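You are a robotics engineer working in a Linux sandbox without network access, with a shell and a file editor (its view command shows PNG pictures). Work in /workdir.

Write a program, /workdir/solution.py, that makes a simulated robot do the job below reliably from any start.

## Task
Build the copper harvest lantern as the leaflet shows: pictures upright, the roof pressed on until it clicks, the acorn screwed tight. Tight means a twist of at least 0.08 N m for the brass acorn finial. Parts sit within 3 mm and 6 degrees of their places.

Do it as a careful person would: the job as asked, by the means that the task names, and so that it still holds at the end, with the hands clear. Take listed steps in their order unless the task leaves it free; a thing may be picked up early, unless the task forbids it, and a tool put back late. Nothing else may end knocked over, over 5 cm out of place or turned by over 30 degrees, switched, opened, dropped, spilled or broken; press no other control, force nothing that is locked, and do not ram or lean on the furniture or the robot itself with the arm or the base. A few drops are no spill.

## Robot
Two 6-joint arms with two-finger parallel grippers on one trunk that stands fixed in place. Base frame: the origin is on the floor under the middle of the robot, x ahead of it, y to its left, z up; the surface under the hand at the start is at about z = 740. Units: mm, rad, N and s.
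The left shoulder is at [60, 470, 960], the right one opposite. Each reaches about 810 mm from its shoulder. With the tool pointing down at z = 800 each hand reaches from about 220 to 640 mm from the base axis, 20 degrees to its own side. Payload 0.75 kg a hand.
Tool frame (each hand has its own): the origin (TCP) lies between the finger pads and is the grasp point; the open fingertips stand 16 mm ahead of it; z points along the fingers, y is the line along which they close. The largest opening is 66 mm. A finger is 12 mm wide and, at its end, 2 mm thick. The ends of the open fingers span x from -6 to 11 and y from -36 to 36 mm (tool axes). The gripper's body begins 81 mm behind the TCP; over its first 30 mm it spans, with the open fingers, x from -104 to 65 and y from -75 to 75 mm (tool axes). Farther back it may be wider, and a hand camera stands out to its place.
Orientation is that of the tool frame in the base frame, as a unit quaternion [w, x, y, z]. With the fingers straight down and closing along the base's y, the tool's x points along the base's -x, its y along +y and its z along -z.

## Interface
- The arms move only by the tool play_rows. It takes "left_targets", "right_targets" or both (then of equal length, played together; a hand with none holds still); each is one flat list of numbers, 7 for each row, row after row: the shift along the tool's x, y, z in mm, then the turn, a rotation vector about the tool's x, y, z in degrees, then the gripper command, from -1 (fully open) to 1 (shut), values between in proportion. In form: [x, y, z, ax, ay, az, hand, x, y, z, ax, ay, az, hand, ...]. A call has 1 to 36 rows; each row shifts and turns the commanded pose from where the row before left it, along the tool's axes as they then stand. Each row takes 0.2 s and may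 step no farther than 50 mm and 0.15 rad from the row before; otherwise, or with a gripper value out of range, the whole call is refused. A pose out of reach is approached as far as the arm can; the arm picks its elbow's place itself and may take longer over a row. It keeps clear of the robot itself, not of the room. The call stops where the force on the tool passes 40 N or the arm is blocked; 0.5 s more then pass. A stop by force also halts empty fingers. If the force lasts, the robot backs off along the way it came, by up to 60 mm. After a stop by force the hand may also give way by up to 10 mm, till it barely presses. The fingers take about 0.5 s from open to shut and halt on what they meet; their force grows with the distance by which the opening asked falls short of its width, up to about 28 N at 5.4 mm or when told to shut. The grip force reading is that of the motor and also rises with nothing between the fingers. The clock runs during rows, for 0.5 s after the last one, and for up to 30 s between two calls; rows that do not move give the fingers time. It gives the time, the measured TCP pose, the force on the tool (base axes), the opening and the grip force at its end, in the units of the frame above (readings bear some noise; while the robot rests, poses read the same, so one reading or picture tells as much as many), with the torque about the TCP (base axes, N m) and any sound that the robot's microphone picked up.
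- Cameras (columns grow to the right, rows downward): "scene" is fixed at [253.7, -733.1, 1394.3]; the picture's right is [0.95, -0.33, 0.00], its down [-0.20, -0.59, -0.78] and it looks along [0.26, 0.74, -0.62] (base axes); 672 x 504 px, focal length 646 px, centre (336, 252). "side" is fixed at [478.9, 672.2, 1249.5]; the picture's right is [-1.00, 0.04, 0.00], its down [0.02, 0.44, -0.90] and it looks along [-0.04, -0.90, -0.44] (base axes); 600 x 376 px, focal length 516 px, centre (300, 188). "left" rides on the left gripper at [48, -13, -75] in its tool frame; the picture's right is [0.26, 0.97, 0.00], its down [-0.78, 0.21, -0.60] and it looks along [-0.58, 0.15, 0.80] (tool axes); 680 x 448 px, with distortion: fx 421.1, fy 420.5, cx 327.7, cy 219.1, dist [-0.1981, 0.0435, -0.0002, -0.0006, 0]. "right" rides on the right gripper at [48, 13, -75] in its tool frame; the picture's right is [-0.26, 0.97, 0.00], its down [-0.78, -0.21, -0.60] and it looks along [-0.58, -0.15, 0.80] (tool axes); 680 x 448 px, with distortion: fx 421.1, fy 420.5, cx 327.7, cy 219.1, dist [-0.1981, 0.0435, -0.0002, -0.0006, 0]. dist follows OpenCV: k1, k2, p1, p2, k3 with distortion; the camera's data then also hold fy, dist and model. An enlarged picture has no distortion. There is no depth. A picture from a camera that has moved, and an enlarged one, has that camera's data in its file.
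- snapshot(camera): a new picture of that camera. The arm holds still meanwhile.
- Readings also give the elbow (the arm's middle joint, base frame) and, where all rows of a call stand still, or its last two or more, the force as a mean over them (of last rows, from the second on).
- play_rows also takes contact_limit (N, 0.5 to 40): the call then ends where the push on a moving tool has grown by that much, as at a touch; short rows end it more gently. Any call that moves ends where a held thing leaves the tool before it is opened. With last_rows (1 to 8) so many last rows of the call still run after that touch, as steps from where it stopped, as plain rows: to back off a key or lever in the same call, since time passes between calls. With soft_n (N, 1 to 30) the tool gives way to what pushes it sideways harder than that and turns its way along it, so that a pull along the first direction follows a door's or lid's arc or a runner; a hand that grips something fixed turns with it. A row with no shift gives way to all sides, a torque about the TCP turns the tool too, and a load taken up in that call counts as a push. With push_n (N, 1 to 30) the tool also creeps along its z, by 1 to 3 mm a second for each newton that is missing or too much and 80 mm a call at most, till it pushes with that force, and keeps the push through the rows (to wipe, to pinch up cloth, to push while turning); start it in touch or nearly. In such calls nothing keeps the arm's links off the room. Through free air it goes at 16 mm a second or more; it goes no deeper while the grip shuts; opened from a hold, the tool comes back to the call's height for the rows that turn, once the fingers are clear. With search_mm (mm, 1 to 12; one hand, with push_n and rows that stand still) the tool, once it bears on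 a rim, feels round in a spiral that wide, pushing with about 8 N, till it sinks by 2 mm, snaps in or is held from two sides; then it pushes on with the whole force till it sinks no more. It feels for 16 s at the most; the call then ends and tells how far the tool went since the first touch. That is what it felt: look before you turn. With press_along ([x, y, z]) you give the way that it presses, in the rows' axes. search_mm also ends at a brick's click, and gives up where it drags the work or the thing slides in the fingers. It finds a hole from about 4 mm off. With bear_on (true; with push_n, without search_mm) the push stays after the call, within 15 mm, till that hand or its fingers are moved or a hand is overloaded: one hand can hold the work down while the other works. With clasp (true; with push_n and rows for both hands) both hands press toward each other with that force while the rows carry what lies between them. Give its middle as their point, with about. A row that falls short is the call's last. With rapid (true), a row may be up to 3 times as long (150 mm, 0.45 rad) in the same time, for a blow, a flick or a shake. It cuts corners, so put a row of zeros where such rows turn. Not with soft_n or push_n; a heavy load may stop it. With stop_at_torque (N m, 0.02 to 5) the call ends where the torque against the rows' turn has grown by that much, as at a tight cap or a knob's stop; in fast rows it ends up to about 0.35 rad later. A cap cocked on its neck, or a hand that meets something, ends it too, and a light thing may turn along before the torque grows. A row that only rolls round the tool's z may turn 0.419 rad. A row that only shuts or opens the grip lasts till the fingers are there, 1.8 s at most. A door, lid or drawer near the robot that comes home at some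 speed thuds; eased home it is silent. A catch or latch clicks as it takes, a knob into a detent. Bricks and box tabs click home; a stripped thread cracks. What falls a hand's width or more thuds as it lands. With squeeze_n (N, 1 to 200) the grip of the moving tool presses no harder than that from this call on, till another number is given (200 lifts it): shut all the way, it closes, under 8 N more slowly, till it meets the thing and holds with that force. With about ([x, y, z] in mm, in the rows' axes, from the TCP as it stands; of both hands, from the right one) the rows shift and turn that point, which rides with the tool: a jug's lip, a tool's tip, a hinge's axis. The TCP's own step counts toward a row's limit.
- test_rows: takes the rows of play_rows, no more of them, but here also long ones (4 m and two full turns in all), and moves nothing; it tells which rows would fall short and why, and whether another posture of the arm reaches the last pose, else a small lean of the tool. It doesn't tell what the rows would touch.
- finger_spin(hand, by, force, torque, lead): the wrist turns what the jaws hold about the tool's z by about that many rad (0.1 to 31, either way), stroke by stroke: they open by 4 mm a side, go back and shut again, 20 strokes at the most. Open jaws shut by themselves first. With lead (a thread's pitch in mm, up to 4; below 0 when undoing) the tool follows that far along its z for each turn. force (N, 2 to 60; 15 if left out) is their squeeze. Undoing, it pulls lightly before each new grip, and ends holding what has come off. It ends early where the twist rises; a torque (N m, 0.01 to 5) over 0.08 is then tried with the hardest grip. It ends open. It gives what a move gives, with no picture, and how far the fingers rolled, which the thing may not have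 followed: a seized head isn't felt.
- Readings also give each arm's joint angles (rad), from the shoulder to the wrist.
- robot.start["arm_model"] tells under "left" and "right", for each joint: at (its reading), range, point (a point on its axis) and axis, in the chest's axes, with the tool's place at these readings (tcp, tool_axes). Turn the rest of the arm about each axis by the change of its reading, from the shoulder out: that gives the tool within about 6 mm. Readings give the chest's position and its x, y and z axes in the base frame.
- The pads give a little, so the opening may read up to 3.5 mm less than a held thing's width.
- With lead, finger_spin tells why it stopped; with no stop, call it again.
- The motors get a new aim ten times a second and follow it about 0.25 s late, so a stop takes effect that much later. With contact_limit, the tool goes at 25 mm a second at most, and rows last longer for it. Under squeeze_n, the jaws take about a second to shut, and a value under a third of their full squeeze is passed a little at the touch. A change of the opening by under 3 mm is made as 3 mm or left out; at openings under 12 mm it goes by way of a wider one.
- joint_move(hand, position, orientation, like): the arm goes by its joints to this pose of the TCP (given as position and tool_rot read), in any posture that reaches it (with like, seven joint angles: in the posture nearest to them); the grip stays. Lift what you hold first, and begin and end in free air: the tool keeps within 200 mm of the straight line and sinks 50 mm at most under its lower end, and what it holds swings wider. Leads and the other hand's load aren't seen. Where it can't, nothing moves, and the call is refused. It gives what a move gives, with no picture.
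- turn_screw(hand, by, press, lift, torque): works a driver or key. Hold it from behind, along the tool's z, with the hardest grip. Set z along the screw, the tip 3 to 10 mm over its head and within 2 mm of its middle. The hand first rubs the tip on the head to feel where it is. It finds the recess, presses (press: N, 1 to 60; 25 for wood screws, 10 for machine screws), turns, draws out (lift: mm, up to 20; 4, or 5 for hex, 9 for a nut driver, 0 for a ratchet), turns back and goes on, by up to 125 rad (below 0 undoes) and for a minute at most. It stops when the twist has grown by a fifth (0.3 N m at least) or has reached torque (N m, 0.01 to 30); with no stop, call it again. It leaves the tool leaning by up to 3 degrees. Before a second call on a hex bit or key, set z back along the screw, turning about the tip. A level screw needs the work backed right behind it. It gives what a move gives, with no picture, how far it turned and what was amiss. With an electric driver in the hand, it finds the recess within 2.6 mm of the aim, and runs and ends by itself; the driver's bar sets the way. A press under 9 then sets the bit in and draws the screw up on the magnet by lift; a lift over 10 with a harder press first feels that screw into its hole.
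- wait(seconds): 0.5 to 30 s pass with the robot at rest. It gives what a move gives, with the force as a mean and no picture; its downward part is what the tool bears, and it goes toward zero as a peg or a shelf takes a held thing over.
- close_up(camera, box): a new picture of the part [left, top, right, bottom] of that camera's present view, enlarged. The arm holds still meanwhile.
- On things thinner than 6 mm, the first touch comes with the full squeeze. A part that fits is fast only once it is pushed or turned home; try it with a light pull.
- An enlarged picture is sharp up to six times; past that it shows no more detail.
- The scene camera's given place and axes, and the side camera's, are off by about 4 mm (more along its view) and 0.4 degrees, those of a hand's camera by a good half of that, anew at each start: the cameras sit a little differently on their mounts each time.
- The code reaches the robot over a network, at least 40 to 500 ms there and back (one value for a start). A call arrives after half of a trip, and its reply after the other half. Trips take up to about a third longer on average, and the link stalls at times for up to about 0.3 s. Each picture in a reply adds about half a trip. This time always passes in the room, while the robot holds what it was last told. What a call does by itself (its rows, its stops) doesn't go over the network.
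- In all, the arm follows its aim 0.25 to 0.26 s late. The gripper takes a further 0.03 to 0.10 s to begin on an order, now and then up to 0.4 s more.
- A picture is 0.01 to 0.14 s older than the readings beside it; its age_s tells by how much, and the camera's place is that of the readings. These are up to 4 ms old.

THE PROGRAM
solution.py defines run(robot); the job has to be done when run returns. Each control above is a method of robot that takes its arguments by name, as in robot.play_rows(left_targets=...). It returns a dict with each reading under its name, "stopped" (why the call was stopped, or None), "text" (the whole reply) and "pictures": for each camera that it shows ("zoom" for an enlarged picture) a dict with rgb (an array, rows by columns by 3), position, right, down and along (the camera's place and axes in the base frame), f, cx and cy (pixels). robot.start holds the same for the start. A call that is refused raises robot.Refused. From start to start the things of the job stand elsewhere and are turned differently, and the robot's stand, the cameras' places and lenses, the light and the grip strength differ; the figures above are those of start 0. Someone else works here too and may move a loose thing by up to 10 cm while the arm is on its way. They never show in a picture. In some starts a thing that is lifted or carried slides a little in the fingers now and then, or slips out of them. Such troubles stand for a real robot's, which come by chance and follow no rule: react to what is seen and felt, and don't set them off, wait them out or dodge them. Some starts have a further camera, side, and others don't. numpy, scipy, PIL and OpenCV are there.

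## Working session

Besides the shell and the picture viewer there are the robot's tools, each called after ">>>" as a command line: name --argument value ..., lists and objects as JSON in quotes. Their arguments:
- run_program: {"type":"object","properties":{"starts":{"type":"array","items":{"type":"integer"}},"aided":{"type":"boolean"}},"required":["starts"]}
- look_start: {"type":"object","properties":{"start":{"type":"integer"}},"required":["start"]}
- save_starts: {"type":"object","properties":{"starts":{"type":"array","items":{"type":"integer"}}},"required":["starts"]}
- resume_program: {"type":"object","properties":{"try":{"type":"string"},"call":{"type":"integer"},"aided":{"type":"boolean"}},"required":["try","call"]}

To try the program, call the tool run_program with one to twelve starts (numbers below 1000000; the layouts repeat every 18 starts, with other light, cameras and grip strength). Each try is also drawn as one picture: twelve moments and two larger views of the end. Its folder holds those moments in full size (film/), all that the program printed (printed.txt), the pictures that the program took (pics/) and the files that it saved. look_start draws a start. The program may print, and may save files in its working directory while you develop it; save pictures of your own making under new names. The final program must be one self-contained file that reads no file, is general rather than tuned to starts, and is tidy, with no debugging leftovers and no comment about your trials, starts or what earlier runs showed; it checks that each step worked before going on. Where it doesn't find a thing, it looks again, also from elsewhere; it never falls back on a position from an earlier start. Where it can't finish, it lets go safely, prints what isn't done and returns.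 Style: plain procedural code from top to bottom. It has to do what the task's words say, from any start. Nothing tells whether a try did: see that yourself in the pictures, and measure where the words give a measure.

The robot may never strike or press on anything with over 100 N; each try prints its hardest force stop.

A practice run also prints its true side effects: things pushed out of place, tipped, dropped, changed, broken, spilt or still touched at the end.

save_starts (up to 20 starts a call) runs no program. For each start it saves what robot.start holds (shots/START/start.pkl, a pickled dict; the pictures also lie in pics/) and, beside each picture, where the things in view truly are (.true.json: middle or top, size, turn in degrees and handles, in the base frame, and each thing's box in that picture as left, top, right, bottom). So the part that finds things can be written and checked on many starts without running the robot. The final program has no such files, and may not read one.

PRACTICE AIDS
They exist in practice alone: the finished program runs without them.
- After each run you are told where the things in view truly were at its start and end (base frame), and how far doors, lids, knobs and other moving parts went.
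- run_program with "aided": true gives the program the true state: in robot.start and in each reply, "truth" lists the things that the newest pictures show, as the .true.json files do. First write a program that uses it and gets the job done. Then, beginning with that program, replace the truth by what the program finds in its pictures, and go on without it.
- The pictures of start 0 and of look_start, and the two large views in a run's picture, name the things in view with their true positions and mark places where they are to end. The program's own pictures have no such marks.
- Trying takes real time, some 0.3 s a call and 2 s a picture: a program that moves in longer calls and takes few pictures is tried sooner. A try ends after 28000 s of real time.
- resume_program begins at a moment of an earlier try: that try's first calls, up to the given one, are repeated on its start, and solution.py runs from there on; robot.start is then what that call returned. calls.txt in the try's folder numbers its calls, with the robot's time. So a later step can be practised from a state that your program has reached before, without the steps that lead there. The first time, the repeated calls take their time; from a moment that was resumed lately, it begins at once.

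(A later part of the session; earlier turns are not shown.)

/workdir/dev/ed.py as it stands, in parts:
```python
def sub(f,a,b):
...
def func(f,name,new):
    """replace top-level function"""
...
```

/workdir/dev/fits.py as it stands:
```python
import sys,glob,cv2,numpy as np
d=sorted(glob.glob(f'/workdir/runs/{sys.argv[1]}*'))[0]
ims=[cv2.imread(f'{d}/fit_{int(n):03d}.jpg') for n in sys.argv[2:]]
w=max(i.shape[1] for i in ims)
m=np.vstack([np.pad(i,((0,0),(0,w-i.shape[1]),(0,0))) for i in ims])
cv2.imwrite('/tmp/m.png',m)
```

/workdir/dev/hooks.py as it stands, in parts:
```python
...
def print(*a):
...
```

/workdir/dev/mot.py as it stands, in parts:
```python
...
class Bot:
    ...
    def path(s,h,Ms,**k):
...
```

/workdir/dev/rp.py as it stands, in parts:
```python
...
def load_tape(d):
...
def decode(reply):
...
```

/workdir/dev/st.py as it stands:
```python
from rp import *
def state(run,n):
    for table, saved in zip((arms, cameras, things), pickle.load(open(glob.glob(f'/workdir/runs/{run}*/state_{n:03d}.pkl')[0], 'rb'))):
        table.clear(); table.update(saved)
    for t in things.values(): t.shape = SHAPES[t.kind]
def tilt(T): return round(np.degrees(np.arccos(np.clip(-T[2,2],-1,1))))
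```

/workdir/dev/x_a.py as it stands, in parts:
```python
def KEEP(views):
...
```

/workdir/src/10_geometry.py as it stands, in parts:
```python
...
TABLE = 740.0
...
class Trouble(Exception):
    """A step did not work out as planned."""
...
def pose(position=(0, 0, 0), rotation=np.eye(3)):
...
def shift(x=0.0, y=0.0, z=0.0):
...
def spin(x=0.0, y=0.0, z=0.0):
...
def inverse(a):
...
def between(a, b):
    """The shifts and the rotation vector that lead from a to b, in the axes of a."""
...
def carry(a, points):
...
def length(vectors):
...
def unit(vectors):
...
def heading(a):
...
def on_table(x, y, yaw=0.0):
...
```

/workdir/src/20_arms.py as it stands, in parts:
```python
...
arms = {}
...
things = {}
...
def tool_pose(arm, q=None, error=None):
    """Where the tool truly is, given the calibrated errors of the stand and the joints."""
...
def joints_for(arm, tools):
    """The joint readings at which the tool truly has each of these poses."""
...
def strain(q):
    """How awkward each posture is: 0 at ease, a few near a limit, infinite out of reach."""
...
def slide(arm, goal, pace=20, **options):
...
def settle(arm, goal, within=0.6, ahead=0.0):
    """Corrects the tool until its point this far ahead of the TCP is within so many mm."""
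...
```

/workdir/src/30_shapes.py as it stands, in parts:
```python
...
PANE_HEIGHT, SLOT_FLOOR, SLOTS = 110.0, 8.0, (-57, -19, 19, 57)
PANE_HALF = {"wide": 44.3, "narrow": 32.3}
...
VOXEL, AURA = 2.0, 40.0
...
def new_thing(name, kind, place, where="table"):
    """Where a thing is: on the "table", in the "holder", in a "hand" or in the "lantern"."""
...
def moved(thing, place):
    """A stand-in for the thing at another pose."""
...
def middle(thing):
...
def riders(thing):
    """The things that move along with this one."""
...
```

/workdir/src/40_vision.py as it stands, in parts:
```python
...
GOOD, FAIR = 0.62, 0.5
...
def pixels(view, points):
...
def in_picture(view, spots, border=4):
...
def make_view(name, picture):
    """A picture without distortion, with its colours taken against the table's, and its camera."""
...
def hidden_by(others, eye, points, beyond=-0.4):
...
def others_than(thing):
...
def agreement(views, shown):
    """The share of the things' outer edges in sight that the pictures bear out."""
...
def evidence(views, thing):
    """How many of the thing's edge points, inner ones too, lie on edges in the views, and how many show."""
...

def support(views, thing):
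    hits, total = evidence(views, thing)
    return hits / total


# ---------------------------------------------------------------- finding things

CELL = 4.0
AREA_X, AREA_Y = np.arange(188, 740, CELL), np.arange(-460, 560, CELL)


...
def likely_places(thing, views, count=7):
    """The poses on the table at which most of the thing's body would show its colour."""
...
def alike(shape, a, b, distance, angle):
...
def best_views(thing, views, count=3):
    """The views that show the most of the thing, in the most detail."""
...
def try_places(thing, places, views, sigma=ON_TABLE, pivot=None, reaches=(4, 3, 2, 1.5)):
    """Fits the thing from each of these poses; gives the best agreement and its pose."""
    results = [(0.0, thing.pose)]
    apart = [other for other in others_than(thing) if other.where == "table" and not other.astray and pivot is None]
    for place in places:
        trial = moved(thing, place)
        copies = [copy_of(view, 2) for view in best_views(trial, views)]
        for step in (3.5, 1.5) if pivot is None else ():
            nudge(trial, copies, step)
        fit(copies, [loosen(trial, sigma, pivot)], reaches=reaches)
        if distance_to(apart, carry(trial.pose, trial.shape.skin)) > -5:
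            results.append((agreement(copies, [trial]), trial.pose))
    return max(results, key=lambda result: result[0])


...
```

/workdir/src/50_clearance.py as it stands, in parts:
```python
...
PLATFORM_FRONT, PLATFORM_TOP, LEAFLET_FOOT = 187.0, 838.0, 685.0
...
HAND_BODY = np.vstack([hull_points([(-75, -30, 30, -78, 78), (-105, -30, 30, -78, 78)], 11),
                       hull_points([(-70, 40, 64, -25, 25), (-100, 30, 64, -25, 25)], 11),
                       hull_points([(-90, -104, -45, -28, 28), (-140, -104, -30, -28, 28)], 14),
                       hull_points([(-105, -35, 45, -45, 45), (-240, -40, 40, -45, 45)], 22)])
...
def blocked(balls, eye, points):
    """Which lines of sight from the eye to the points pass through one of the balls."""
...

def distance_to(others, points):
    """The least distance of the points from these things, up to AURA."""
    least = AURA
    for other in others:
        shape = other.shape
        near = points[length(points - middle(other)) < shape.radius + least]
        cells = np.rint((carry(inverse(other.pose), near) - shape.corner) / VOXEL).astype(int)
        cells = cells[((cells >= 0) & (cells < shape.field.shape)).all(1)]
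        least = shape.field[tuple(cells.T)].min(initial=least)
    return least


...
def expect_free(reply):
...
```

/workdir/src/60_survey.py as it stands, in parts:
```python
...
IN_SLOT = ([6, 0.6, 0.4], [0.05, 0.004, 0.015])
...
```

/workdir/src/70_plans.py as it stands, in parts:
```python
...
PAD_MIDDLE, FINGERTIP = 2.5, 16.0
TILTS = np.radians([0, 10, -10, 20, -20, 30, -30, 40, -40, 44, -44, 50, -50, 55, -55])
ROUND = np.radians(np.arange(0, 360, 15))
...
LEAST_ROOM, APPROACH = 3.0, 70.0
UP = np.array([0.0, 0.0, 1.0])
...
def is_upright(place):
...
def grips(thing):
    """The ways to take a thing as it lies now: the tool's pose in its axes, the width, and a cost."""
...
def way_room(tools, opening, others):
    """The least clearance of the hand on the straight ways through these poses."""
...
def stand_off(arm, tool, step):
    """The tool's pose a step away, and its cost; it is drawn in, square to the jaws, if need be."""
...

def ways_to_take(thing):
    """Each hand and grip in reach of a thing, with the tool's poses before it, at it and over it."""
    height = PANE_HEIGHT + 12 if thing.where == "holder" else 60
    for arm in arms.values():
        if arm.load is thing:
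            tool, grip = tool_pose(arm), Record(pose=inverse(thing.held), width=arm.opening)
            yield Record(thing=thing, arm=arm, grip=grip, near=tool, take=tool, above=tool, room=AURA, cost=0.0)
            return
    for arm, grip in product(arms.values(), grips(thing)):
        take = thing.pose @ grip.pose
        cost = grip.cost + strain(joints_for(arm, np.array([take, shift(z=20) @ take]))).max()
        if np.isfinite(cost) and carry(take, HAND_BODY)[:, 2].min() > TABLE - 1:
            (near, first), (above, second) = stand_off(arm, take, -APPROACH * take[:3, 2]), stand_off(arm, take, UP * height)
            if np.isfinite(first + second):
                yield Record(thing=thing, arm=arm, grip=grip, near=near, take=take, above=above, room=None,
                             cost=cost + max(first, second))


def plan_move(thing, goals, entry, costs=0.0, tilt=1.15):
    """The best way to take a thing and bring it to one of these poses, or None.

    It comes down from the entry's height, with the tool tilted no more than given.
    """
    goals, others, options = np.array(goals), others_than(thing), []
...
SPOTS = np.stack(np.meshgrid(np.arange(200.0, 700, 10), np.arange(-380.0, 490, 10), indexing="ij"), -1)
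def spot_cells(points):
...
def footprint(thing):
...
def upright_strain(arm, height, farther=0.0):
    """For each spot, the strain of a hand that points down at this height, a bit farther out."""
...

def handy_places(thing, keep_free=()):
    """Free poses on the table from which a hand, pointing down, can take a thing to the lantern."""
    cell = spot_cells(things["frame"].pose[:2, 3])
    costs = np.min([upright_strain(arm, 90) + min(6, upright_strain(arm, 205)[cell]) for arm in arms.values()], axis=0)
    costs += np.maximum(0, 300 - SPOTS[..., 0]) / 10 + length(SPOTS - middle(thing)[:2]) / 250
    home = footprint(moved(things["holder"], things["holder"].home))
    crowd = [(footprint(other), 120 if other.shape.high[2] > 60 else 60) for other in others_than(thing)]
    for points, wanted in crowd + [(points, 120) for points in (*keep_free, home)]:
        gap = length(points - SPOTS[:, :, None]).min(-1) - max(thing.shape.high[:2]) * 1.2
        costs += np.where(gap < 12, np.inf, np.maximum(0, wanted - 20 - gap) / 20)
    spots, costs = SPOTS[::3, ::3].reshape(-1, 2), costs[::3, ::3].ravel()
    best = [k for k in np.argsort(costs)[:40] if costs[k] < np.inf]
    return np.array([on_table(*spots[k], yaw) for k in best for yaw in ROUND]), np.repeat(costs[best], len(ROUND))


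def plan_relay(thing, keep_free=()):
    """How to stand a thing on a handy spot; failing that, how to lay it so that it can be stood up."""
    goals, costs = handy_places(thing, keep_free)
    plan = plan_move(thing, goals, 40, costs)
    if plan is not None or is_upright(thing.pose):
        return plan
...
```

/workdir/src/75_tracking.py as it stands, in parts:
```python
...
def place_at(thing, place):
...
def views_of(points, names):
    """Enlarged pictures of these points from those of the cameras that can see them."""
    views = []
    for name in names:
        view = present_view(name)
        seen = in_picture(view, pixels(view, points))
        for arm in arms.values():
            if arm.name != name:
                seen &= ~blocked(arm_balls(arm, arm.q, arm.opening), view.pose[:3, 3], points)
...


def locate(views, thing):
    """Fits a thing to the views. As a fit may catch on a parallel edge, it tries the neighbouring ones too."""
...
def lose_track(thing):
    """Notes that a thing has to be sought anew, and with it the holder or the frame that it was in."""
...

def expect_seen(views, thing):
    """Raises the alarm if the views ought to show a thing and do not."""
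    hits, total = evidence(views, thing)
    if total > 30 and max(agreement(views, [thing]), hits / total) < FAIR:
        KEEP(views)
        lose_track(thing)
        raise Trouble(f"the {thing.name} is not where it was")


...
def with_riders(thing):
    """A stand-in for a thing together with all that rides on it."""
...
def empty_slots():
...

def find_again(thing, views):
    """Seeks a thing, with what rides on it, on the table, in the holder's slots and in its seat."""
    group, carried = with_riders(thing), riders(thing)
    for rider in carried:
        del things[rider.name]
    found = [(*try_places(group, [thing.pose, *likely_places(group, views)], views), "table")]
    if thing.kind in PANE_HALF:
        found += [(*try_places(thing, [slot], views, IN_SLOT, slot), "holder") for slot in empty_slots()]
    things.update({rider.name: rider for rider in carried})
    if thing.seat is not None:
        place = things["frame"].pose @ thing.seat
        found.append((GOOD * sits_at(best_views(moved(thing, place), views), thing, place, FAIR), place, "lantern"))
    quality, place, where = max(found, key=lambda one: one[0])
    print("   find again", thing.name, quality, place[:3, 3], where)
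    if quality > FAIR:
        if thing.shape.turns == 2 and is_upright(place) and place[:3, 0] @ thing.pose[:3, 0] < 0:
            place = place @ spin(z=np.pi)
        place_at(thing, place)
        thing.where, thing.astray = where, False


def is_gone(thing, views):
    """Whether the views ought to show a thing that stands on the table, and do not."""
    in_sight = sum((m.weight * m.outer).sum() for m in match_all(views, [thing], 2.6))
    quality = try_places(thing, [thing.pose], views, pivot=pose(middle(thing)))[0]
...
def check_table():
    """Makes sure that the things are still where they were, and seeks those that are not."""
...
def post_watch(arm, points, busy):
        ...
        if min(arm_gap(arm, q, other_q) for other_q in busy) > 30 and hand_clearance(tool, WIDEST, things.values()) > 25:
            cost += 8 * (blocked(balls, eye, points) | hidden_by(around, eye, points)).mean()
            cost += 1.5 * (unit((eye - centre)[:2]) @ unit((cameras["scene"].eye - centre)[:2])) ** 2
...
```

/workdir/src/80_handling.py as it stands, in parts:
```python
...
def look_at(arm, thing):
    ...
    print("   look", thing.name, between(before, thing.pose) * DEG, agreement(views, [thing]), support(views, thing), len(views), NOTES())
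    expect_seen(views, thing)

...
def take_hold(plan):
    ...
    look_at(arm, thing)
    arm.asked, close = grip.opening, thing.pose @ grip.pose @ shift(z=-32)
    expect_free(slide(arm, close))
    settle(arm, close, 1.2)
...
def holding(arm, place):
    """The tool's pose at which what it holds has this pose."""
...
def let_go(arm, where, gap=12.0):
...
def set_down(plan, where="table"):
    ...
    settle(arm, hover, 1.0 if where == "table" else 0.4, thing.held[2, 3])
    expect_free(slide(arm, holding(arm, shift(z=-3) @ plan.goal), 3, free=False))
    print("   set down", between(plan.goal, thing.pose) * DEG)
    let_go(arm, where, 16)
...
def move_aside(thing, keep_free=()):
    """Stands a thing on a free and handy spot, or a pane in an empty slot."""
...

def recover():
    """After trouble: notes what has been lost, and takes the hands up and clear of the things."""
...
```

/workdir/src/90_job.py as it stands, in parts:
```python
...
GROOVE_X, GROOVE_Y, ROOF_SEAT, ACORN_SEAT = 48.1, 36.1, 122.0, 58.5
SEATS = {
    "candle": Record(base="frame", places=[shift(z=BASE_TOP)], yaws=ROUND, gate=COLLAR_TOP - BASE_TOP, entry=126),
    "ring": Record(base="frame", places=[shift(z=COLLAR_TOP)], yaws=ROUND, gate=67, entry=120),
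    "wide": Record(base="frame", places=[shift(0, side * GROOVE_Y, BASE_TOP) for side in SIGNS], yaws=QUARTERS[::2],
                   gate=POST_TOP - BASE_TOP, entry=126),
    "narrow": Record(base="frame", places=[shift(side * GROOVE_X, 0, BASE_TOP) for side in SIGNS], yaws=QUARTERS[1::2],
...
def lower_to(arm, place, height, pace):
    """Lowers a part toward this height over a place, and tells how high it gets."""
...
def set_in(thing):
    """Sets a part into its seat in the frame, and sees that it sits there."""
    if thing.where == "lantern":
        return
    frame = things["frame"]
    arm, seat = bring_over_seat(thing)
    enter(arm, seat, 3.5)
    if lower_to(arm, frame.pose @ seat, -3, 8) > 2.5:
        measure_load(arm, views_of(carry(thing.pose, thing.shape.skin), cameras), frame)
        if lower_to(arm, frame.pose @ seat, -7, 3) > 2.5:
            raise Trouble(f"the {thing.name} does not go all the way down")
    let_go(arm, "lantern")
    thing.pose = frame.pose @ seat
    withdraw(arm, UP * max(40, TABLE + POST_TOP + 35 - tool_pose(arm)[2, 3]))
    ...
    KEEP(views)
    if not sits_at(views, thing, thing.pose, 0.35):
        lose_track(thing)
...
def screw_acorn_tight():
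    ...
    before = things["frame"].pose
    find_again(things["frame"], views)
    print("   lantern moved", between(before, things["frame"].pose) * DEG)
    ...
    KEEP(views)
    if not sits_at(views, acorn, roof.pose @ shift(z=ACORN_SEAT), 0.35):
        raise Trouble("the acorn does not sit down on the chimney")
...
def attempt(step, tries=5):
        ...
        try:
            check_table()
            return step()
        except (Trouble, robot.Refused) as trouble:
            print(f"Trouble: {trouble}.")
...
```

View /tmp/m2.png

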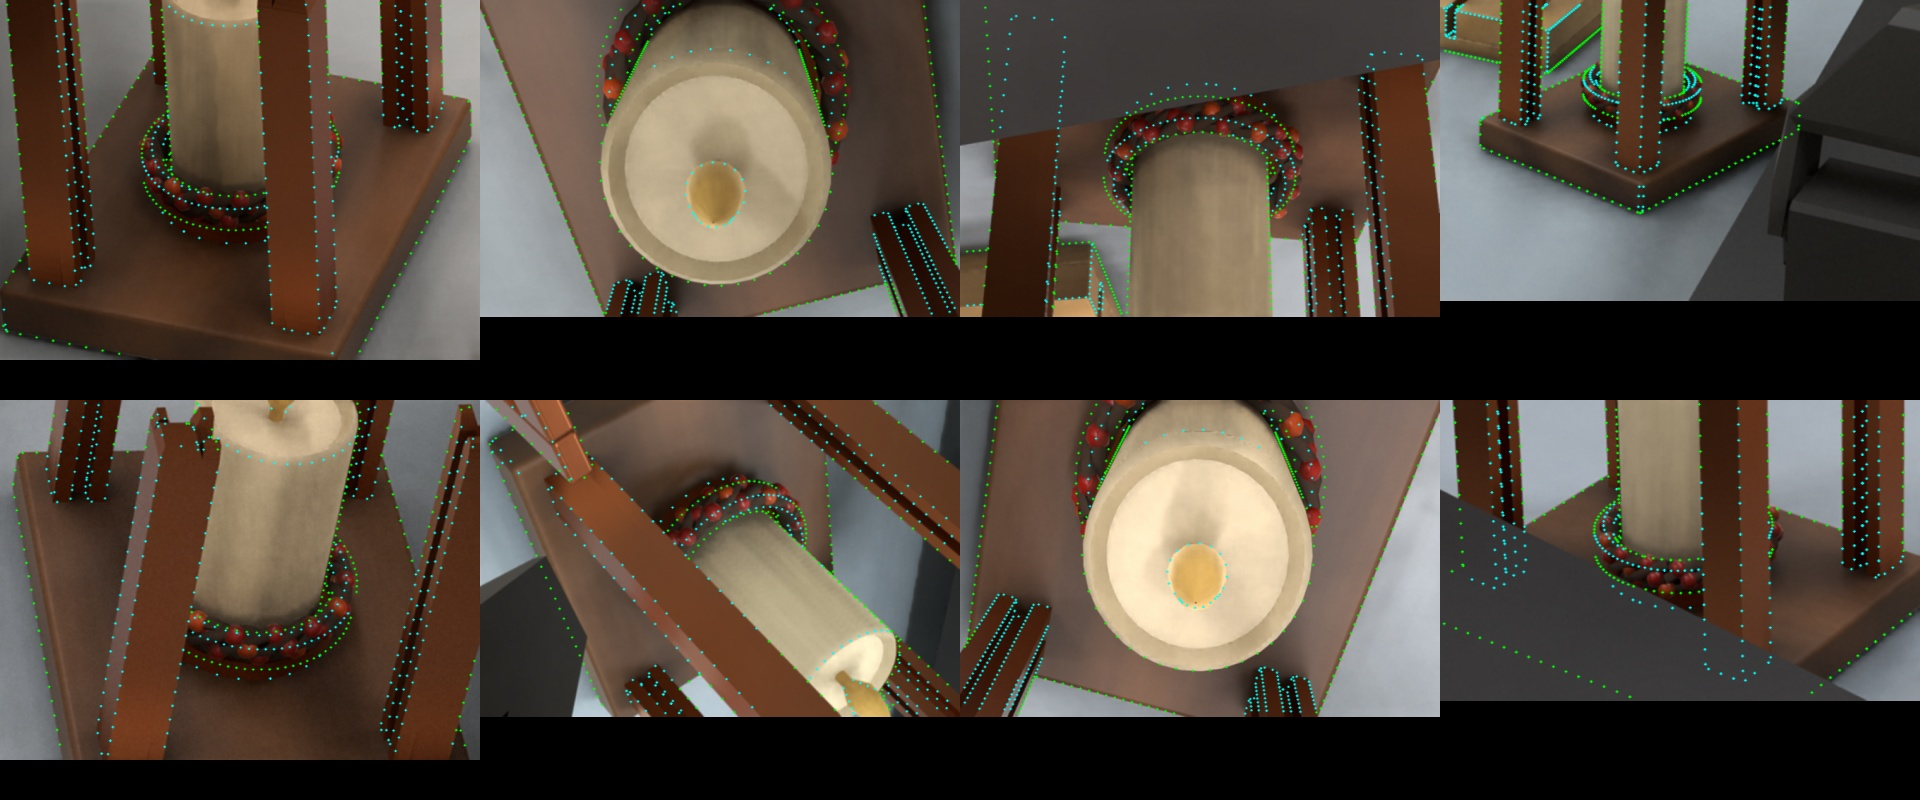

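```bash
cd /workdir && ls runs/028_start8/state* runs/028_start9/state* | tr '\n' ' '; cat > /tmp/a.py <<'E'
import sys; sys.path.insert(0,'/workdir/dev')
from st import *
for run in ('028_start8','028_start9'):
    n=int(sorted(glob.glob(f'/workdir/runs/{run}/state_*'))[-1][-7:-4]); state(run,n); print(run,n)
    for t in things.values(): print('  ',t.name,t.where,t.pose[:3,3],round(np.degrees(heading(t.pose))))
    c=things['candle']
    ws=list(ways_to_take(c)); print(len(grips(c)),len(ws))
    for w in sorted(ws,key=lambda w:w.cost)[:14]:
        print(w.arm.name,round(w.cost,1),tilt(w.take),w.take[:3,2],[round(float(way_room(p,w.grip.opening,others_than(c))),1) for p in ([w.near,w.take],[w.take,w.above])])
E
python3 /tmp/a.py; sed -n '/aside acorn/,/drag frame/p' runs/028_start10/log.txt | cut -c1-250
```

```text
runs/028_start8/state_032.pkl runs/028_start8/state_038.pkl runs/028_start8/state_044.pkl runs/028_start8/state_052.pkl runs/028_start8/state_064.pkl runs/028_start8/state_067.pkl runs/028_start8/state_104.pkl runs/028_start8/state_108.pkl runs/028_start8/state_123.pkl runs/028_start9/state_032.pkl runs/028_start9/state_038.pkl runs/028_start9/state_042.pkl runs/028_start9/state_058.pkl 028_start8 123
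   frame table [299.38 -11.21 740.82] 33
   roof table [350.97 368.82 740.57] 0
   holder table [ 473.74 -147.99  739.85] -92
   first wide pane holder [ 530.58 -149.6   747.74] -92
   second wide pane holder [ 454.73 -147.37  747.87] -92
   first narrow pane holder [ 492.67 -148.5   747.76] -91
   second narrow pane holder [ 416.56 -146.24  747.87] -92
   candle table [635.16 -30.76 739.95] 3
   ring table [449.75 206.4  739.84] -1
   acorn table [352.09 239.04 754.44] -147
360 15
right 4.4 50 [ 0.73  0.24 -0.64] [0.0, 2.0]
right 4.5 55 [ 0.78  0.26 -0.57] [-2.0, 0.0]
right 4.6 55 [ 0.78  0.26 -0.57] [0.0, 2.0]
right 4.7 50 [ 0.73  0.24 -0.64] [0.0, 2.0]
right 4.7 44 [ 0.58  0.38 -0.72] [0.0, 4.5]
right 5.3 44 [ 0.46  0.52 -0.72] [0.0, 4.0]
right 5.3 55 [ 0.37  0.73 -0.57] [-1.5, 2.0]
right 5.6 55 [ 0.37  0.73 -0.57] [-2.0, 2.0]
right 5.7 50 [ 0.51  0.57 -0.64] [0.0, 4.5]
right 6.0 50 [ 0.51  0.57 -0.64] [0.0, -2.0]
right 6.5 44 [ 0.46  0.52 -0.72] [0.0, -2.0]
right 8.5 55 [ 0.54  0.61 -0.57] [-2.0, 0.0]
right 8.5 55 [ 0.54  0.61 -0.57] [-2.0, 0.0]
right 9.1 44 [ 0.58  0.38 -0.72] [0.0, -2.0]
028_start9 58
   frame table [ 287.17 -101.03  740.95] 163
   roof table [503.04 303.44 740.27] 78
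   holder table [580.23 -12.75 739.86] -105
   first wide pane holder [635.11 -27.81 747.61] -105
   second wide pane holder [561.96  -7.73 747.72] -105
   first narrow pane holder [598.38 -17.53 747.58] -105
   second narrow pane holder [525.26   2.42 747.74] -105
   candle table [511.19 152.05 739.89] 1
   ring table [305.5  228.85 740.06] -1
   acorn table [ 556.56 -170.87  754.58] 24
360 217
left 0.1 10 [ 0.17  0.   -0.98] [40.0, 40.0]
left 0.1 10 [ 0.17  0.05 -0.98] [40.0, 40.0]
left 0.1 10 [ 0.17  0.05 -0.98] [40.0, 40.0]
left 0.1 10 [ 0.17 -0.04 -0.98] [40.0, 40.0]
left 0.1 10 [ 0.15  0.09 -0.98] [32.1, 32.1]
left 0.1 10 [ 0.15  0.09 -0.98] [33.8, 33.8]
left 0.1 10 [ 0.15 -0.08 -0.98] [40.0, 40.0]
left 0.1 10 [ 0.12 -0.12 -0.98] [40.0, 40.0]
left 0.1 10 [ 0.09 -0.15 -0.98] [40.0, 40.0]
left 0.1 10 [ 0.05 -0.17 -0.98] [40.0, 40.0]
left 0.1 10 [ 0.05 -0.17 -0.98] [40.0, 40.0]
left 0.1 10 [ 0.   -0.17 -0.98] [40.0, 40.0]
left 0.1 10 [ 0.   -0.17 -0.98] [40.0, 40.0]
left 0.1 10 [-0.04 -0.17 -0.98] [40.0, 40.0]
[71] aside acorn right 10 10 [ 324.4  -396.42  754.3 ] 12.16
[73]    look acorn [-0.11  0.15  0.45 -0.68 -0.01 -0.08] 0.79 0.55 1 0.56 0.94
[77]    look acorn [-0.05  0.06 -0.33  1.23 -0.01  0.15] 0.77 0.57 1 0.56 1.13
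[85]    took 25.6 [ 0.39 -0.01 -0.27  0.01  0.05 -0.17]
[90]    load [-0.8  -0.26  1.37 -0.63 -1.36  0.86] 0.8 right 0.79 side 0.73 0.75 1.15 | 0.80 1.07
[93] Trouble: a move was stopped: stopped in row 7 (right hand): the force on the tool passed its limit at 40 N (the readings are from after the stop); the commanded pose is now the measured one.
[98]    table: frame 200 0.92 | roof 284 0.94 | holde 216 0.86 | candl 160 0.90 | ring 198 0.97
[98] frame right [-0. -0. -0.] inf 2.69 [array([547.91,  -0.79]), array([280., -30.])] []
[98] drag frame right [[0.0, 0.0, 0.0], [-268.0, -29.0, 0.0]] 1.6
```

View /workdir/runs/028_start10/film.png

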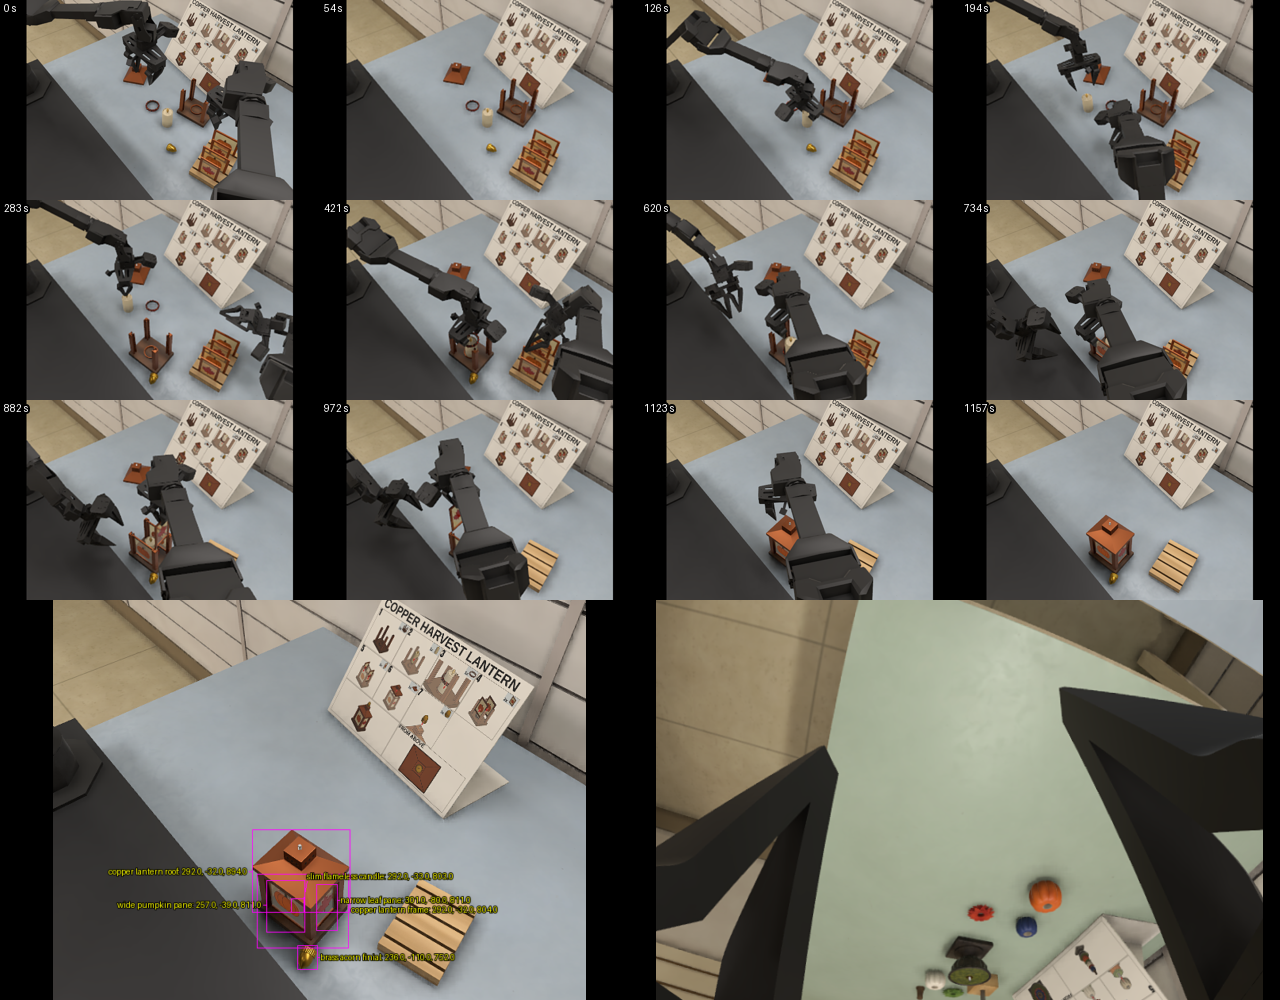

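```bash
cd /workdir && cat > /tmp/a.py <<'E'
import sys; sys.path.insert(0,'/workdir/dev')
from rp import *
t=load_tape('028_start10')
for n in range(86,97):
    r=t[n][2]
    if 'right_position' in r: print(n,t[n][0],t[n][1],r['right_position'],r['right_contact_force'],r['right_joint angles'],r.get('stopped'))
E
python3 /tmp/a.py | cut -c1-260; python3 dev/fits.py 028_start10 90
```

```text
86 play_rows {'right_targets': 42} [355.5, -60.8, 775.8] [5.2, 8.2, -3.0] [0.997, 0.845, 0.0, 1.222, -0.141, 1.201, -0.836] None
87 play_rows {'right_targets': 42} [355.2, -60.6, 816.2] [4.8, 6.8, -1.6] [0.997, 0.773, 0.0, 1.21, -0.136, 1.278, -0.862] None
88 play_rows {'right_targets': 217} [323.3, -388.4, 795.7] [4.6, -0.2, -5.7] [0.168, 0.192, 0.0, 2.37, 0.312, 0.637, 1.25] None
91 play_rows {'right_targets': 42} [324.0, -391.1, 762.2] [2.9, -0.2, -3.6] [0.175, 0.297, 0.0, 2.393, 0.349, 0.487, 1.213] None
92 play_rows {'right_targets': 21} [324.7, -390.3, 762.5] [1.6, 1.7, -4.4] [0.176, 0.297, 0.0, 2.393, 0.353, 0.483, 1.211] None
93 play_rows {'right_targets': 49} [325.1, -389.0, 757.0] [-2.1, 0.9, 2.9] [0.176, 0.319, 0.0, 2.391, 0.377, 0.468, 1.187] stopped in row 7 (right hand): the force on the tool passed its limit at 40 N (the readings are from after the stop); the commanded pose 
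94 wait {'seconds': 0.5} [325.1, -389.0, 757.1] [-1.9, -0.4, 1.4] [0.176, 0.319, 0.0, 2.389, 0.377, 0.468, 1.187] None
95 play_rows {'left_targets': 14} [325.1, -389.0, 757.1] [-1.5, -0.2, 1.4] [0.176, 0.319, 0.0, 2.389, 0.377, 0.468, 1.187] None
96 play_rows {'right_targets': 42} [328.8, -388.0, 781.9] [-2.9, 0.8, 2.4] [0.176, 0.229, 0.0, 2.389, 0.337, 0.534, 1.236] None
```

View /tmp/m.png

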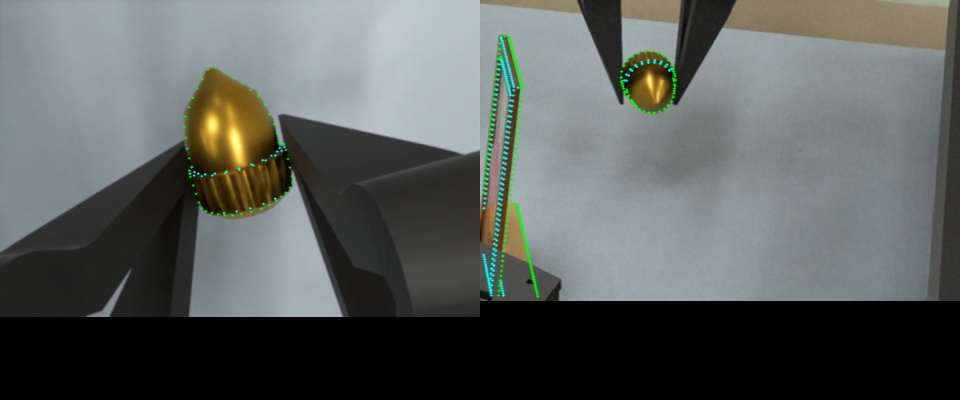

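```bash
cd /workdir && cat dev/case.py; cat > dev/seat.py <<'E'
"""seat check on look-around views: positives and negatives"""
from st import *
import builtins
DEG=np.array([1,1,1,57.3,57.3,57.3]); 
def NOTE(s): pass
def NOTES(): return ''
import rp; rp.NOTE=NOTE; rp.NOTES=NOTES; rp.DEG=DEG; rp.KEEP=lambda v:None; rp.CASE=lambda *a:None
def views_between(run,a,b,kinds=('snapshot',)):
    t=load_tape(run); out=[]
    for n in range(a,b+1):
        if t[n][0] in kinds:
            name=t[n][1]['camera']; pic=list(decode(t[n][2])['pictures'].values())[0]
            out.append(make_view(name,pic))
    return out
def last_state(run,n):
    k=max(k for k in (int(f[-7:-4]) for f in glob.glob(f'/workdir/runs/{run}/state_*')) if k<=n); state(run,k); return k
E
cat > /tmp/a.py <<'E'
import sys; sys.path.insert(0,'/workdir/dev')
from seat import *
for run,a,b in (('028_start2',218,248),('028_start6',286,316),('028_start7',324,354),('028_start11',238,268),('028_start3',455,485),('028_start3',87,116)):
    k=last_state(run,a); vs=views_between(run,a,b)
    for t in things.values():
        if t.where=='hand': t.where='table'; t.pose=shift(z=-900)
    for arm in arms.values(): arm.load=None
    f=things['frame']; locate(best_views(f,vs,5),f); print(run,k,len(vs),[t.name for t in riders(f)])
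    for kind in ('candle','ring','wide','narrow','roof'):
        for place in SEATS[kind].places:
            P=f.pose@place@spin(z=SEATS[kind].yaws[0])
            there=[t for t in riders(f) if t.kind==kind and length(t.pose[:3,3]-P[:3,3])<10]
            tr=new_thing(there[0].name if there else 'x',kind,P,'lantern')
            bv=best_views(tr,vs,4); locate(bv,tr); h,n=evidence(bv,tr)
            print('   ',kind,len(there),f'{h/n:.2f} n={n:.0f} agree={agreement(bv,[tr]):.2f}',(between(P,tr.pose)*DEG)[:5].round(1))
E
python3 /tmp/a.py
```

```text
"""python3 dev/case.py RUN [n...] re-measures saved cases with the present src"""
import sys; sys.path.insert(0,'/workdir/dev')
import rp; from st import *
G=rp.__dict__
G.update(DEG=np.array([1,1,1,57.3,57.3,57.3]),CASE=lambda *a:None,KEEP=lambda v:None,NOTE=lambda s:_n.append(s),NOTES=lambda:(' | '.join(_n),_n.clear())[0])
_n=[]
def P(*a): print(*[round(float(x),2) if isinstance(x,(float,np.floating)) else x for x in a])
G['print']=P
def cases(run): return [eval(l) for l in open(run_dir(run)+'/cases.txt')]
_t={}
def open_case(run,c):
    if run not in _t: _t[run]=load_tape(run)
    state(run,c[1]); views=[]
    for n in c[2]:
        name,kw,reply=_t[run][n]; views.append(make_view(kw['camera'],list(decode(reply)['pictures'].values())[0]))
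    return views
def redo(run,c,show=False):
    views=open_case(run,c); t=time.time(); print(c[1],end=' ')
    try:
        if c[0]=='load': measure_load(arms[c[3][0]],views,things.get(c[3][1]))
        else:
            th=things[c[3][1]]; b=th.pose; locate(views,th); P('look',th.name,between(b,th.pose)*G['DEG'],agreement(views,[th]),support(views,th),G['NOTES']())
    except Trouble as e: print('TROUBLE',e)
    return views
if __name__=='__main__':
    want=[int(a) for a in sys.argv[2:]]; ims=[]
    for c in cases(sys.argv[1]):
        if not want or c[1] in want:
            vs=redo(sys.argv[1],c)
            if want: ims+=[draw(v) for v in vs]
    if ims: montage(ims)
028_start2 201 15 ['candle']
    candle 1 0.70 n=238 agree=0.12 [ 0.3 -0.2 -1.2  0.1 -0. ]
    ring 0 0.40 n=415 agree=0.53 [ 1.8  0.2 -1.8  0.  -0. ]
    wide 0 0.27 n=606 agree=0.20 [ 0.4 -1.7  3.2 -0.4  0.4]
    wide 0 0.20 n=492 agree=0.07 [ 1.6 -2.9 -0.5 -0.   0.1]
    narrow 0 0.26 n=387 agree=0.28 [ 5.8  1.6 -2.1 -0.2 -0.2]
    narrow 0 0.28 n=518 agree=0.06 [ 0.3 -0.8  0.2 -0.2 -0.1]
    roof 0 0.15 n=1059 agree=0.15 [-7.5 -0.1 -6.   0.7 -0.2]
028_start6 268 14 ['candle']
    candle 1 0.72 n=270 agree=0.24 [-0.2 -0.  -1.2  0.1 -0.2]
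    ring 0 0.48 n=456 agree=0.64 [-2.4 -0.1 -0.4 -0.1  0. ]
    wide 0 0.33 n=430 agree=0.35 [-0.8 -0.2  0.3 -0.1  0.1]
    wide 0 0.22 n=559 agree=0.12 [-2.3  0.5 -2.1 -0.2 -0.1]
    narrow 0 0.24 n=351 agree=0.09 [ 0.6 -0.1 -1.4  0.1 -0.1]
    narrow 0 0.30 n=587 agree=0.15 [-3.8  1.8  0.2  0.6 -0. ]
    roof 0 0.16 n=1082 agree=0.13 [ 3.   6.4  0.6  0.4 -1.4]
028_start7 307 14 ['first wide pane', 'second wide pane', 'candle', 'ring']
    candle 1 0.66 n=196 agree=0.06 [-0.7 -1.2 -1.6  0.1  0.4]
    ring 1 0.47 n=249 agree=0.54 [-0.4 -2.4  1.5  0.1  0.1]
    wide 1 0.85 n=564 agree=0.64 [-0.9 -0.8 -1.3  0.1  0.3]
    wide 1 0.78 n=659 agree=0.60 [ 0.2 -0.5 -0.7  0.   0.2]
    narrow 0 0.27 n=410 agree=0.29 [-3.1  0.4 -1.5 -0.1 -0. ]
    narrow 0 0.61 n=327 agree=0.23 [-0.8 -1.2 -1.5 -0.5  0.1]
    roof 0 0.20 n=1099 agree=0.08 [ 4.2  2.7  0.7  0.4 -0.5]
028_start11 221 15 ['candle', 'ring']
    candle 1 0.71 n=256 agree=0.10 [-0.3  0.1 -1.4 -0.2 -0.2]
    ring 1 0.53 n=459 agree=0.61 [-1.2  2.   0.  -0.2  0. ]
    wide 0 0.81 n=595 agree=0.68 [ 1.5  0.1 -1.  -0.  -0.2]
    wide 0 0.23 n=461 agree=0.27 [-0.7  2.1 -2.5 -0.1 -0. ]
    narrow 0 0.33 n=292 agree=0.32 [ 2.2 -1.  -1.3 -0.4  0.7]
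    narrow 0 0.27 n=456 agree=0.22 [ 2.4 -0.  -0.9  0.1 -0.1]
    roof 0 0.17 n=1129 agree=0.11 [ 0.1 -0.6 -0.1 -0.1 -0.6]
028_start3 437 14 ['first wide pane', 'second wide pane', 'second narrow pane', 'candle', 'ring']
    candle 1 0.55 n=248 agree=0.08 [ 0.7 -0.2 -0.4  0.4 -0.1]
    ring 1 0.28 n=398 agree=0.31 [-0.4 -2.2 -1.1 -0.1 -0. ]
    wide 1 0.71 n=453 agree=0.57 [ 0.1  0.3 -1.   0.2 -0.1]
    wide 1 0.75 n=525 agree=0.69 [-0.1 -0.5 -0.8 -0.1 -0.2]
    narrow 0 0.77 n=404 agree=0.65 [ 0.7 -0.2 -0.5 -0.1 -0.3]
    narrow 1 0.74 n=541 agree=0.61 [-1.3 -0.2 -0.3 -0.1 -0. ]
    roof 0 0.24 n=836 agree=0.26 [  3.    6.  -16.4   0.8  -3.3]
028_start3 72 14 []
    candle 0 0.19 n=261 agree=0.20 [ 0.4  1.7 -3.  -0.1  0. ]
    ring 0 0.29 n=717 agree=0.06 [ 0.6  0.2 -1.7  0.   0. ]
    wide 0 0.28 n=606 agree=0.39 [-7.7 -4.8 -3.2  0.2  0.3]
    wide 0 0.20 n=554 agree=0.06 [ 3.8  1.4 -2.7 -0.  -0. ]
    narrow 0 0.30 n=544 agree=0.40 [ 3.   2.5 -3.   0.   0. ]
    narrow 0 0.26 n=662 agree=0.10 [ 3.5  5.2  1.   0.2 -0.2]
    roof 0 0.11 n=1092 agree=0.09 [ 4.9  4.  -4.1  0.5 -1. ]
```

```bash
cd /workdir && cat > /tmp/e.py <<'E'
import sys; sys.path.insert(0,'/workdir/dev')
from ed import *
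# --- seat checks
func('40','support','''
def support(views, thing):
    hits, total = evidence(views, thing)
    return hits / total


def showing(views, thing):
    """How well the views show a thing: by its outer edges against the table, or by all its edges."""
    return max(agreement(views, [thing]), support(views, thing))
''')
sub('40','''    apart = [other for other in others_than(thing) if other.where == "table" and not other.astray and pivot is None]
''','''    apart = [other for other in others_than(thing) if not other.astray and pivot is None]
''')
sub('40','''        if distance_to(apart, carry(trial.pose, trial.shape.skin)) > -5:
''','''        if distance_to(apart, np.maximum(carry(trial.pose, trial.shape.skin), (-np.inf, -np.inf, TABLE + 8))) > -5:
''')
func('75','expect_seen','''
def expect_seen(views, thing):
    """Raises the alarm if the views ought to show a thing and do not."""
    if evidence(views, thing)[1] > 30 and showing(views, thing) < FAIR:
        KEEP(views)
        lose_track(thing)
        raise Trouble(f"the {thing.name} is not where it was")
''')
func('75','sits_at','''
def sits_at(views, thing, place):
    """Whether the views show a part down in its seat in the lantern, which guides it sideways."""
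    trial = Record(**{**vars(thing), "pose": place, "where": "lantern"})
    locate(views, trial)
    print("   seated", thing.name, between(place, trial.pose) * DEG, showing(views, trial), NOTES())
    return alike(thing.shape, place, trial.pose, 8, 0.07) and trial.pose[2, 3] < place[2, 3] + 2.5 and showing(views, trial) > 0.44
''')
func('75','find_again','''
def find_again(thing, views):
    """Seeks a thing, with what rides on it: in its seat, in the holder's slots and on the table."""
    if thing.seat is not None:
        place = things["frame"].pose @ thing.seat
        if sits_at(best_views(moved(thing, place), views, 4), thing, place):
            thing.pose, thing.where, thing.astray = place, "lantern", False
            return
    group, carried = with_riders(thing), riders(thing)
    for rider in carried:
        del things[rider.name]
    as_before = [thing.pose] if carry(thing.pose, thing.shape.skin)[:, 2].min() < TABLE + 4 else []
    found = [(*try_places(group, as_before + likely_places(group, views), views), "table")]
    if thing.kind in PANE_HALF:
        found += [(*try_places(thing, [slot], views, IN_SLOT, slot), "holder") for slot in empty_slots()]
    things.update({rider.name: rider for rider in carried})
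    quality, place, where = max(found, key=lambda one: one[0])
    print("   find again", thing.name, quality, place[:3, 3], where)
    if quality > FAIR:
        if thing.shape.turns == 2 and is_upright(place) and place[:3, 0] @ thing.pose[:3, 0] < 0:
            place = place @ spin(z=np.pi)
        place_at(thing, place)
        thing.where, thing.astray = where, False
''')
sub('90','sits_at(views, thing, thing.pose, 0.35)','sits_at(views, thing, thing.pose)')
sub('90','roof.pose @ shift(z=ACORN_SEAT), 0.35)','roof.pose @ shift(z=ACORN_SEAT))')
sub('90','''    if lower_to(arm, frame.pose @ seat, -3, 8) > 2.5:
''','''    if thing.kind == "ring":
        lower_to(arm, frame.pose @ seat, 4, 8)
        settle(arm, holding(arm, shift(z=1.5) @ frame.pose @ seat), 0.35)
    elif lower_to(arm, frame.pose @ seat, -3, 8) > 2.5:
''')
sub('90','''    """Sets a part into its seat in the frame, and sees that it sits there."""
''','''    """Sets a part into its seat in the frame, and sees that it sits there.

    The ring has play around the candle, so it is centred and let go just over its seat.
    """
''')
sub('90','''    let_go(arm, "lantern")
    thing.pose = frame''','''    print("   let go", between(frame.pose @ seat, thing.pose) * DEG)
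    let_go(arm, "lantern")
    thing.pose = frame''')
# --- platform hides
sub('50','''def distance_to(others, points):''','''def behind_platform(eye, points):
    """Which lines of sight from the eye to the points meet the robot's platform."""
    share = (PLATFORM_FRONT - eye[0]) / (points[:, 0] - eye[0])
    return (eye[0] < PLATFORM_FRONT) & (eye[2] + share * (points[:, 2] - eye[2]) < PLATFORM_TOP)


def distance_to(others, points):''')
sub('75','''        seen = in_picture(view, pixels(view, points))
''','''        seen = in_picture(view, pixels(view, points)) & ~behind_platform(view.pose[:3, 3], points)
''')
sub('75','(blocked(balls, eye, points) | hidden_by(around, eye, points)).mean()','(blocked(balls, eye, points) | hidden_by(around, eye, points) | behind_platform(eye, points)).mean()')
# --- hands emptied, touchdown
sub('80','''    expect_free(slide(arm, holding(arm, shift(z=-3) @ plan.goal), 3, free=False))
''','''    slide(arm, holding(arm, shift(z=-1.5) @ plan.goal), 3, free=False)
''')
sub('80','''def recover():''','''def empty_hands():
    for arm in arms.values():
        if arm.load is not None:
            move_aside(arm.load)


def recover():''')
sub('90','''            check_table()
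            return step()''','''            check_table()
            empty_hands()
            return step()''')
# --- approach from above, more tilts, spots for each hand
sub('70','50, -50, 55, -55])','50, -50, 55, -55, 63, -63])')
func('70','ways_to_take','''
def ways_to_take(thing):
    """Each hand and grip in reach of a thing, with the tool's poses before it, at it and over it.

    A hand comes along its fingers or, if it is much tilted, also from above.
    """
    height = PANE_HEIGHT + 12 if thing.where == "holder" else 60
    for arm in arms.values():
        if arm.load is thing:
            tool, grip = tool_pose(arm), Record(pose=inverse(thing.held), width=arm.opening)
            yield Record(thing=thing, arm=arm, grip=grip, near=tool, take=tool, above=tool, room=AURA, cost=0.0)
            return
    for arm, grip in product(arms.values(), grips(thing)):
        take = thing.pose @ grip.pose
        cost = grip.cost + strain(joints_for(arm, np.array([take, shift(z=20) @ take]))).max()
        if np.isfinite(cost) and carry(take, HAND_BODY)[:, 2].min() > TABLE - 1:
            above, last = stand_off(arm, take, UP * height)
            for extra, side in enumerate([-take[:3, 2], UP][:1 + (take[2, 2] > -0.9)]):
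                near, first = stand_off(arm, take, APPROACH * side)
                if np.isfinite(first + last):
                    yield Record(thing=thing, arm=arm, grip=grip, near=near, take=take, above=above, room=None,
                                 cost=cost + max(first, last) + extra)
''')
sub('80','''    arm.asked, close = grip.opening, thing.pose @ grip.pose @ shift(z=-32)
''','''    arm.asked, close = grip.opening, pose(32 * unit((plan.near - plan.take)[:3, 3])) @ thing.pose @ grip.pose
''')
func('70','handy_places','''
def handy_places(thing, keep_free=()):
    """Free poses on the table from which a hand, pointing down, can take a thing to the lantern.

    For each hand, some of them are in its reach.
    """
    cell = spot_cells(things["frame"].pose[:2, 3])
    strains = [upright_strain(arm, 90) + np.maximum(0, 350 - length(SPOTS - arm.shoulder[:2])) / 20 for arm in arms.values()]
    costs = np.min([own + min(6, upright_strain(arm, 205)[cell]) for own, arm in zip(strains, arms.values())], axis=0)
    costs += np.maximum(0, 300 - SPOTS[..., 0]) / 10 + length(SPOTS - middle(thing)[:2]) / 250
    home = footprint(moved(things["holder"], things["holder"].home))
    crowd = [(footprint(other), 120 if other.shape.high[2] > 60 else 60) for other in others_than(thing)]
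    for points, wanted in crowd + [(points, 120) for points in (*keep_free, home)]:
        gap = length(points - SPOTS[:, :, None]).min(-1) - max(thing.shape.high[:2]) * 1.2
        costs += np.where(gap < 12, np.inf, np.maximum(0, wanted - 20 - gap) / 20)
    spots, costs = SPOTS[::3, ::3].reshape(-1, 2), costs[::3, ::3].ravel()
    best = np.unique([np.argsort(costs + np.minimum(own[::3, ::3].ravel(), 12))[:30] for own in strains])
    best = best[costs[best] < np.inf]
    return np.array([on_table(*spots[k], yaw) for k in best for yaw in ROUND]), np.repeat(costs[best], len(ROUND))
''')
E
python3 /tmp/e.py; cat dev/pl.py; ls shots/0; cat shots/0/*scene*.true.json shots/0/pics/*scene*.true.json 2>/dev/null | head -c 900; grep -n "def truth" -A12 dev/kin.py
```

```text
from rp import *
def load(st):
    meet_robot(Record(start=pickle.load(open(f'/workdir/shots/{st}/start.pkl','rb'))))
    T,E=pickle.load(open(f'/tmp/lay{st}.pkl','rb'))
    for n,(k,p,w) in T.items(): things[n]=new_thing(n,k,p,w)
    for n,e in E.items(): cameras[n].error.value=e
    for a in arms.values(): a.rest=choose_rest(a); a.q=a.rest.copy()
def tilt(T): return round(np.degrees(np.arccos(np.clip(-T[2,2],-1,1))))
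if __name__=='__main__':
  for st in range(18):
    load(st); t0=time.time(); out=[]
    for n,t in things.items():
        if n=='holder': continue
        p=plan_move(t,[t.pose],20); out.append(f"{n.split()[-2 if ' ' in n else 0][:3]}:"+(f"{p.arm.name[0]}{tilt(p.take)}/{p.cost:.0f}" if p else 'NONE'))
    print(st,things['frame'].pose[:2,3].round(),*out,[a.rest[:2] for a in arms.values()],round(time.time()-t0,1))
pics
start.pkl
{"time_s": 0.0, "things": [{"name": "copper lantern frame", "centre": [433.0, -64.0, 804.0], "size": [124.0, 100.0, 128.0], "yaw": -108.0, "tilt": 0, "foot_top_z": [740.0, 868.0], "box": [267, 218, 339, 341]}, {"name": "slim flameless candle", "centre": [303.0, -191.0, 787.0], "size": [40.0, 40.0, 94.0], "yaw": 74.0, "tilt": 0, "foot_top_z": [740.0, 834.0], "box": [213, 348, 251, 411]}, {"name": "red berry ring", "centre": [483.0, 68.0, 746.0], "size": [58.0, 58.0, 12.0], "yaw": 41.0, "tilt": 0, "foot_top_z": [740.0, 752.0], "box": [292, 236, 323, 262]}, {"name": "wide pumpkin pane", "centre": [543.0, -274.0, 803.0], "size": [89.0, 4.0, 110.0], "yaw": -110.0, "tilt": 2, "foot_top_z": [748.0, 858.0], "box": [433, 306, 448, 422]}, {"name": "wide pumpkin pane", "centre": [471.0, -248.0, 803.0], "size": [89.0, 4.0, 110.0], "yaw": -110.0, "tilt": 2, "foot_top_z": [748.0, 858.0], "box": [373, 37:def truth(start):
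38-    t={}
39-    for c in ('scene','side','left','right'):
40-        try: th=json.load(open(f'/workdir/shots/{start}/pics/000_{c}.true.json'))['things']
41-        except Exception: continue
42-        for x in th: t[(x['name'],tuple(x['centre']))]=x
43-    t=list(t.values()); p=[x for x in t if x['name'].endswith(' pane')]
44-    if not any(x['name'].endswith('holder') for x in t) and len(p)==4:
45-        c=np.mean([x['centre'] for x in p],0); t.append({'name':'pane holder','centre':[c[0],c[1],752],'yaw':p[0]['yaw'],'size':[110,150,24]})
46-    return t
```

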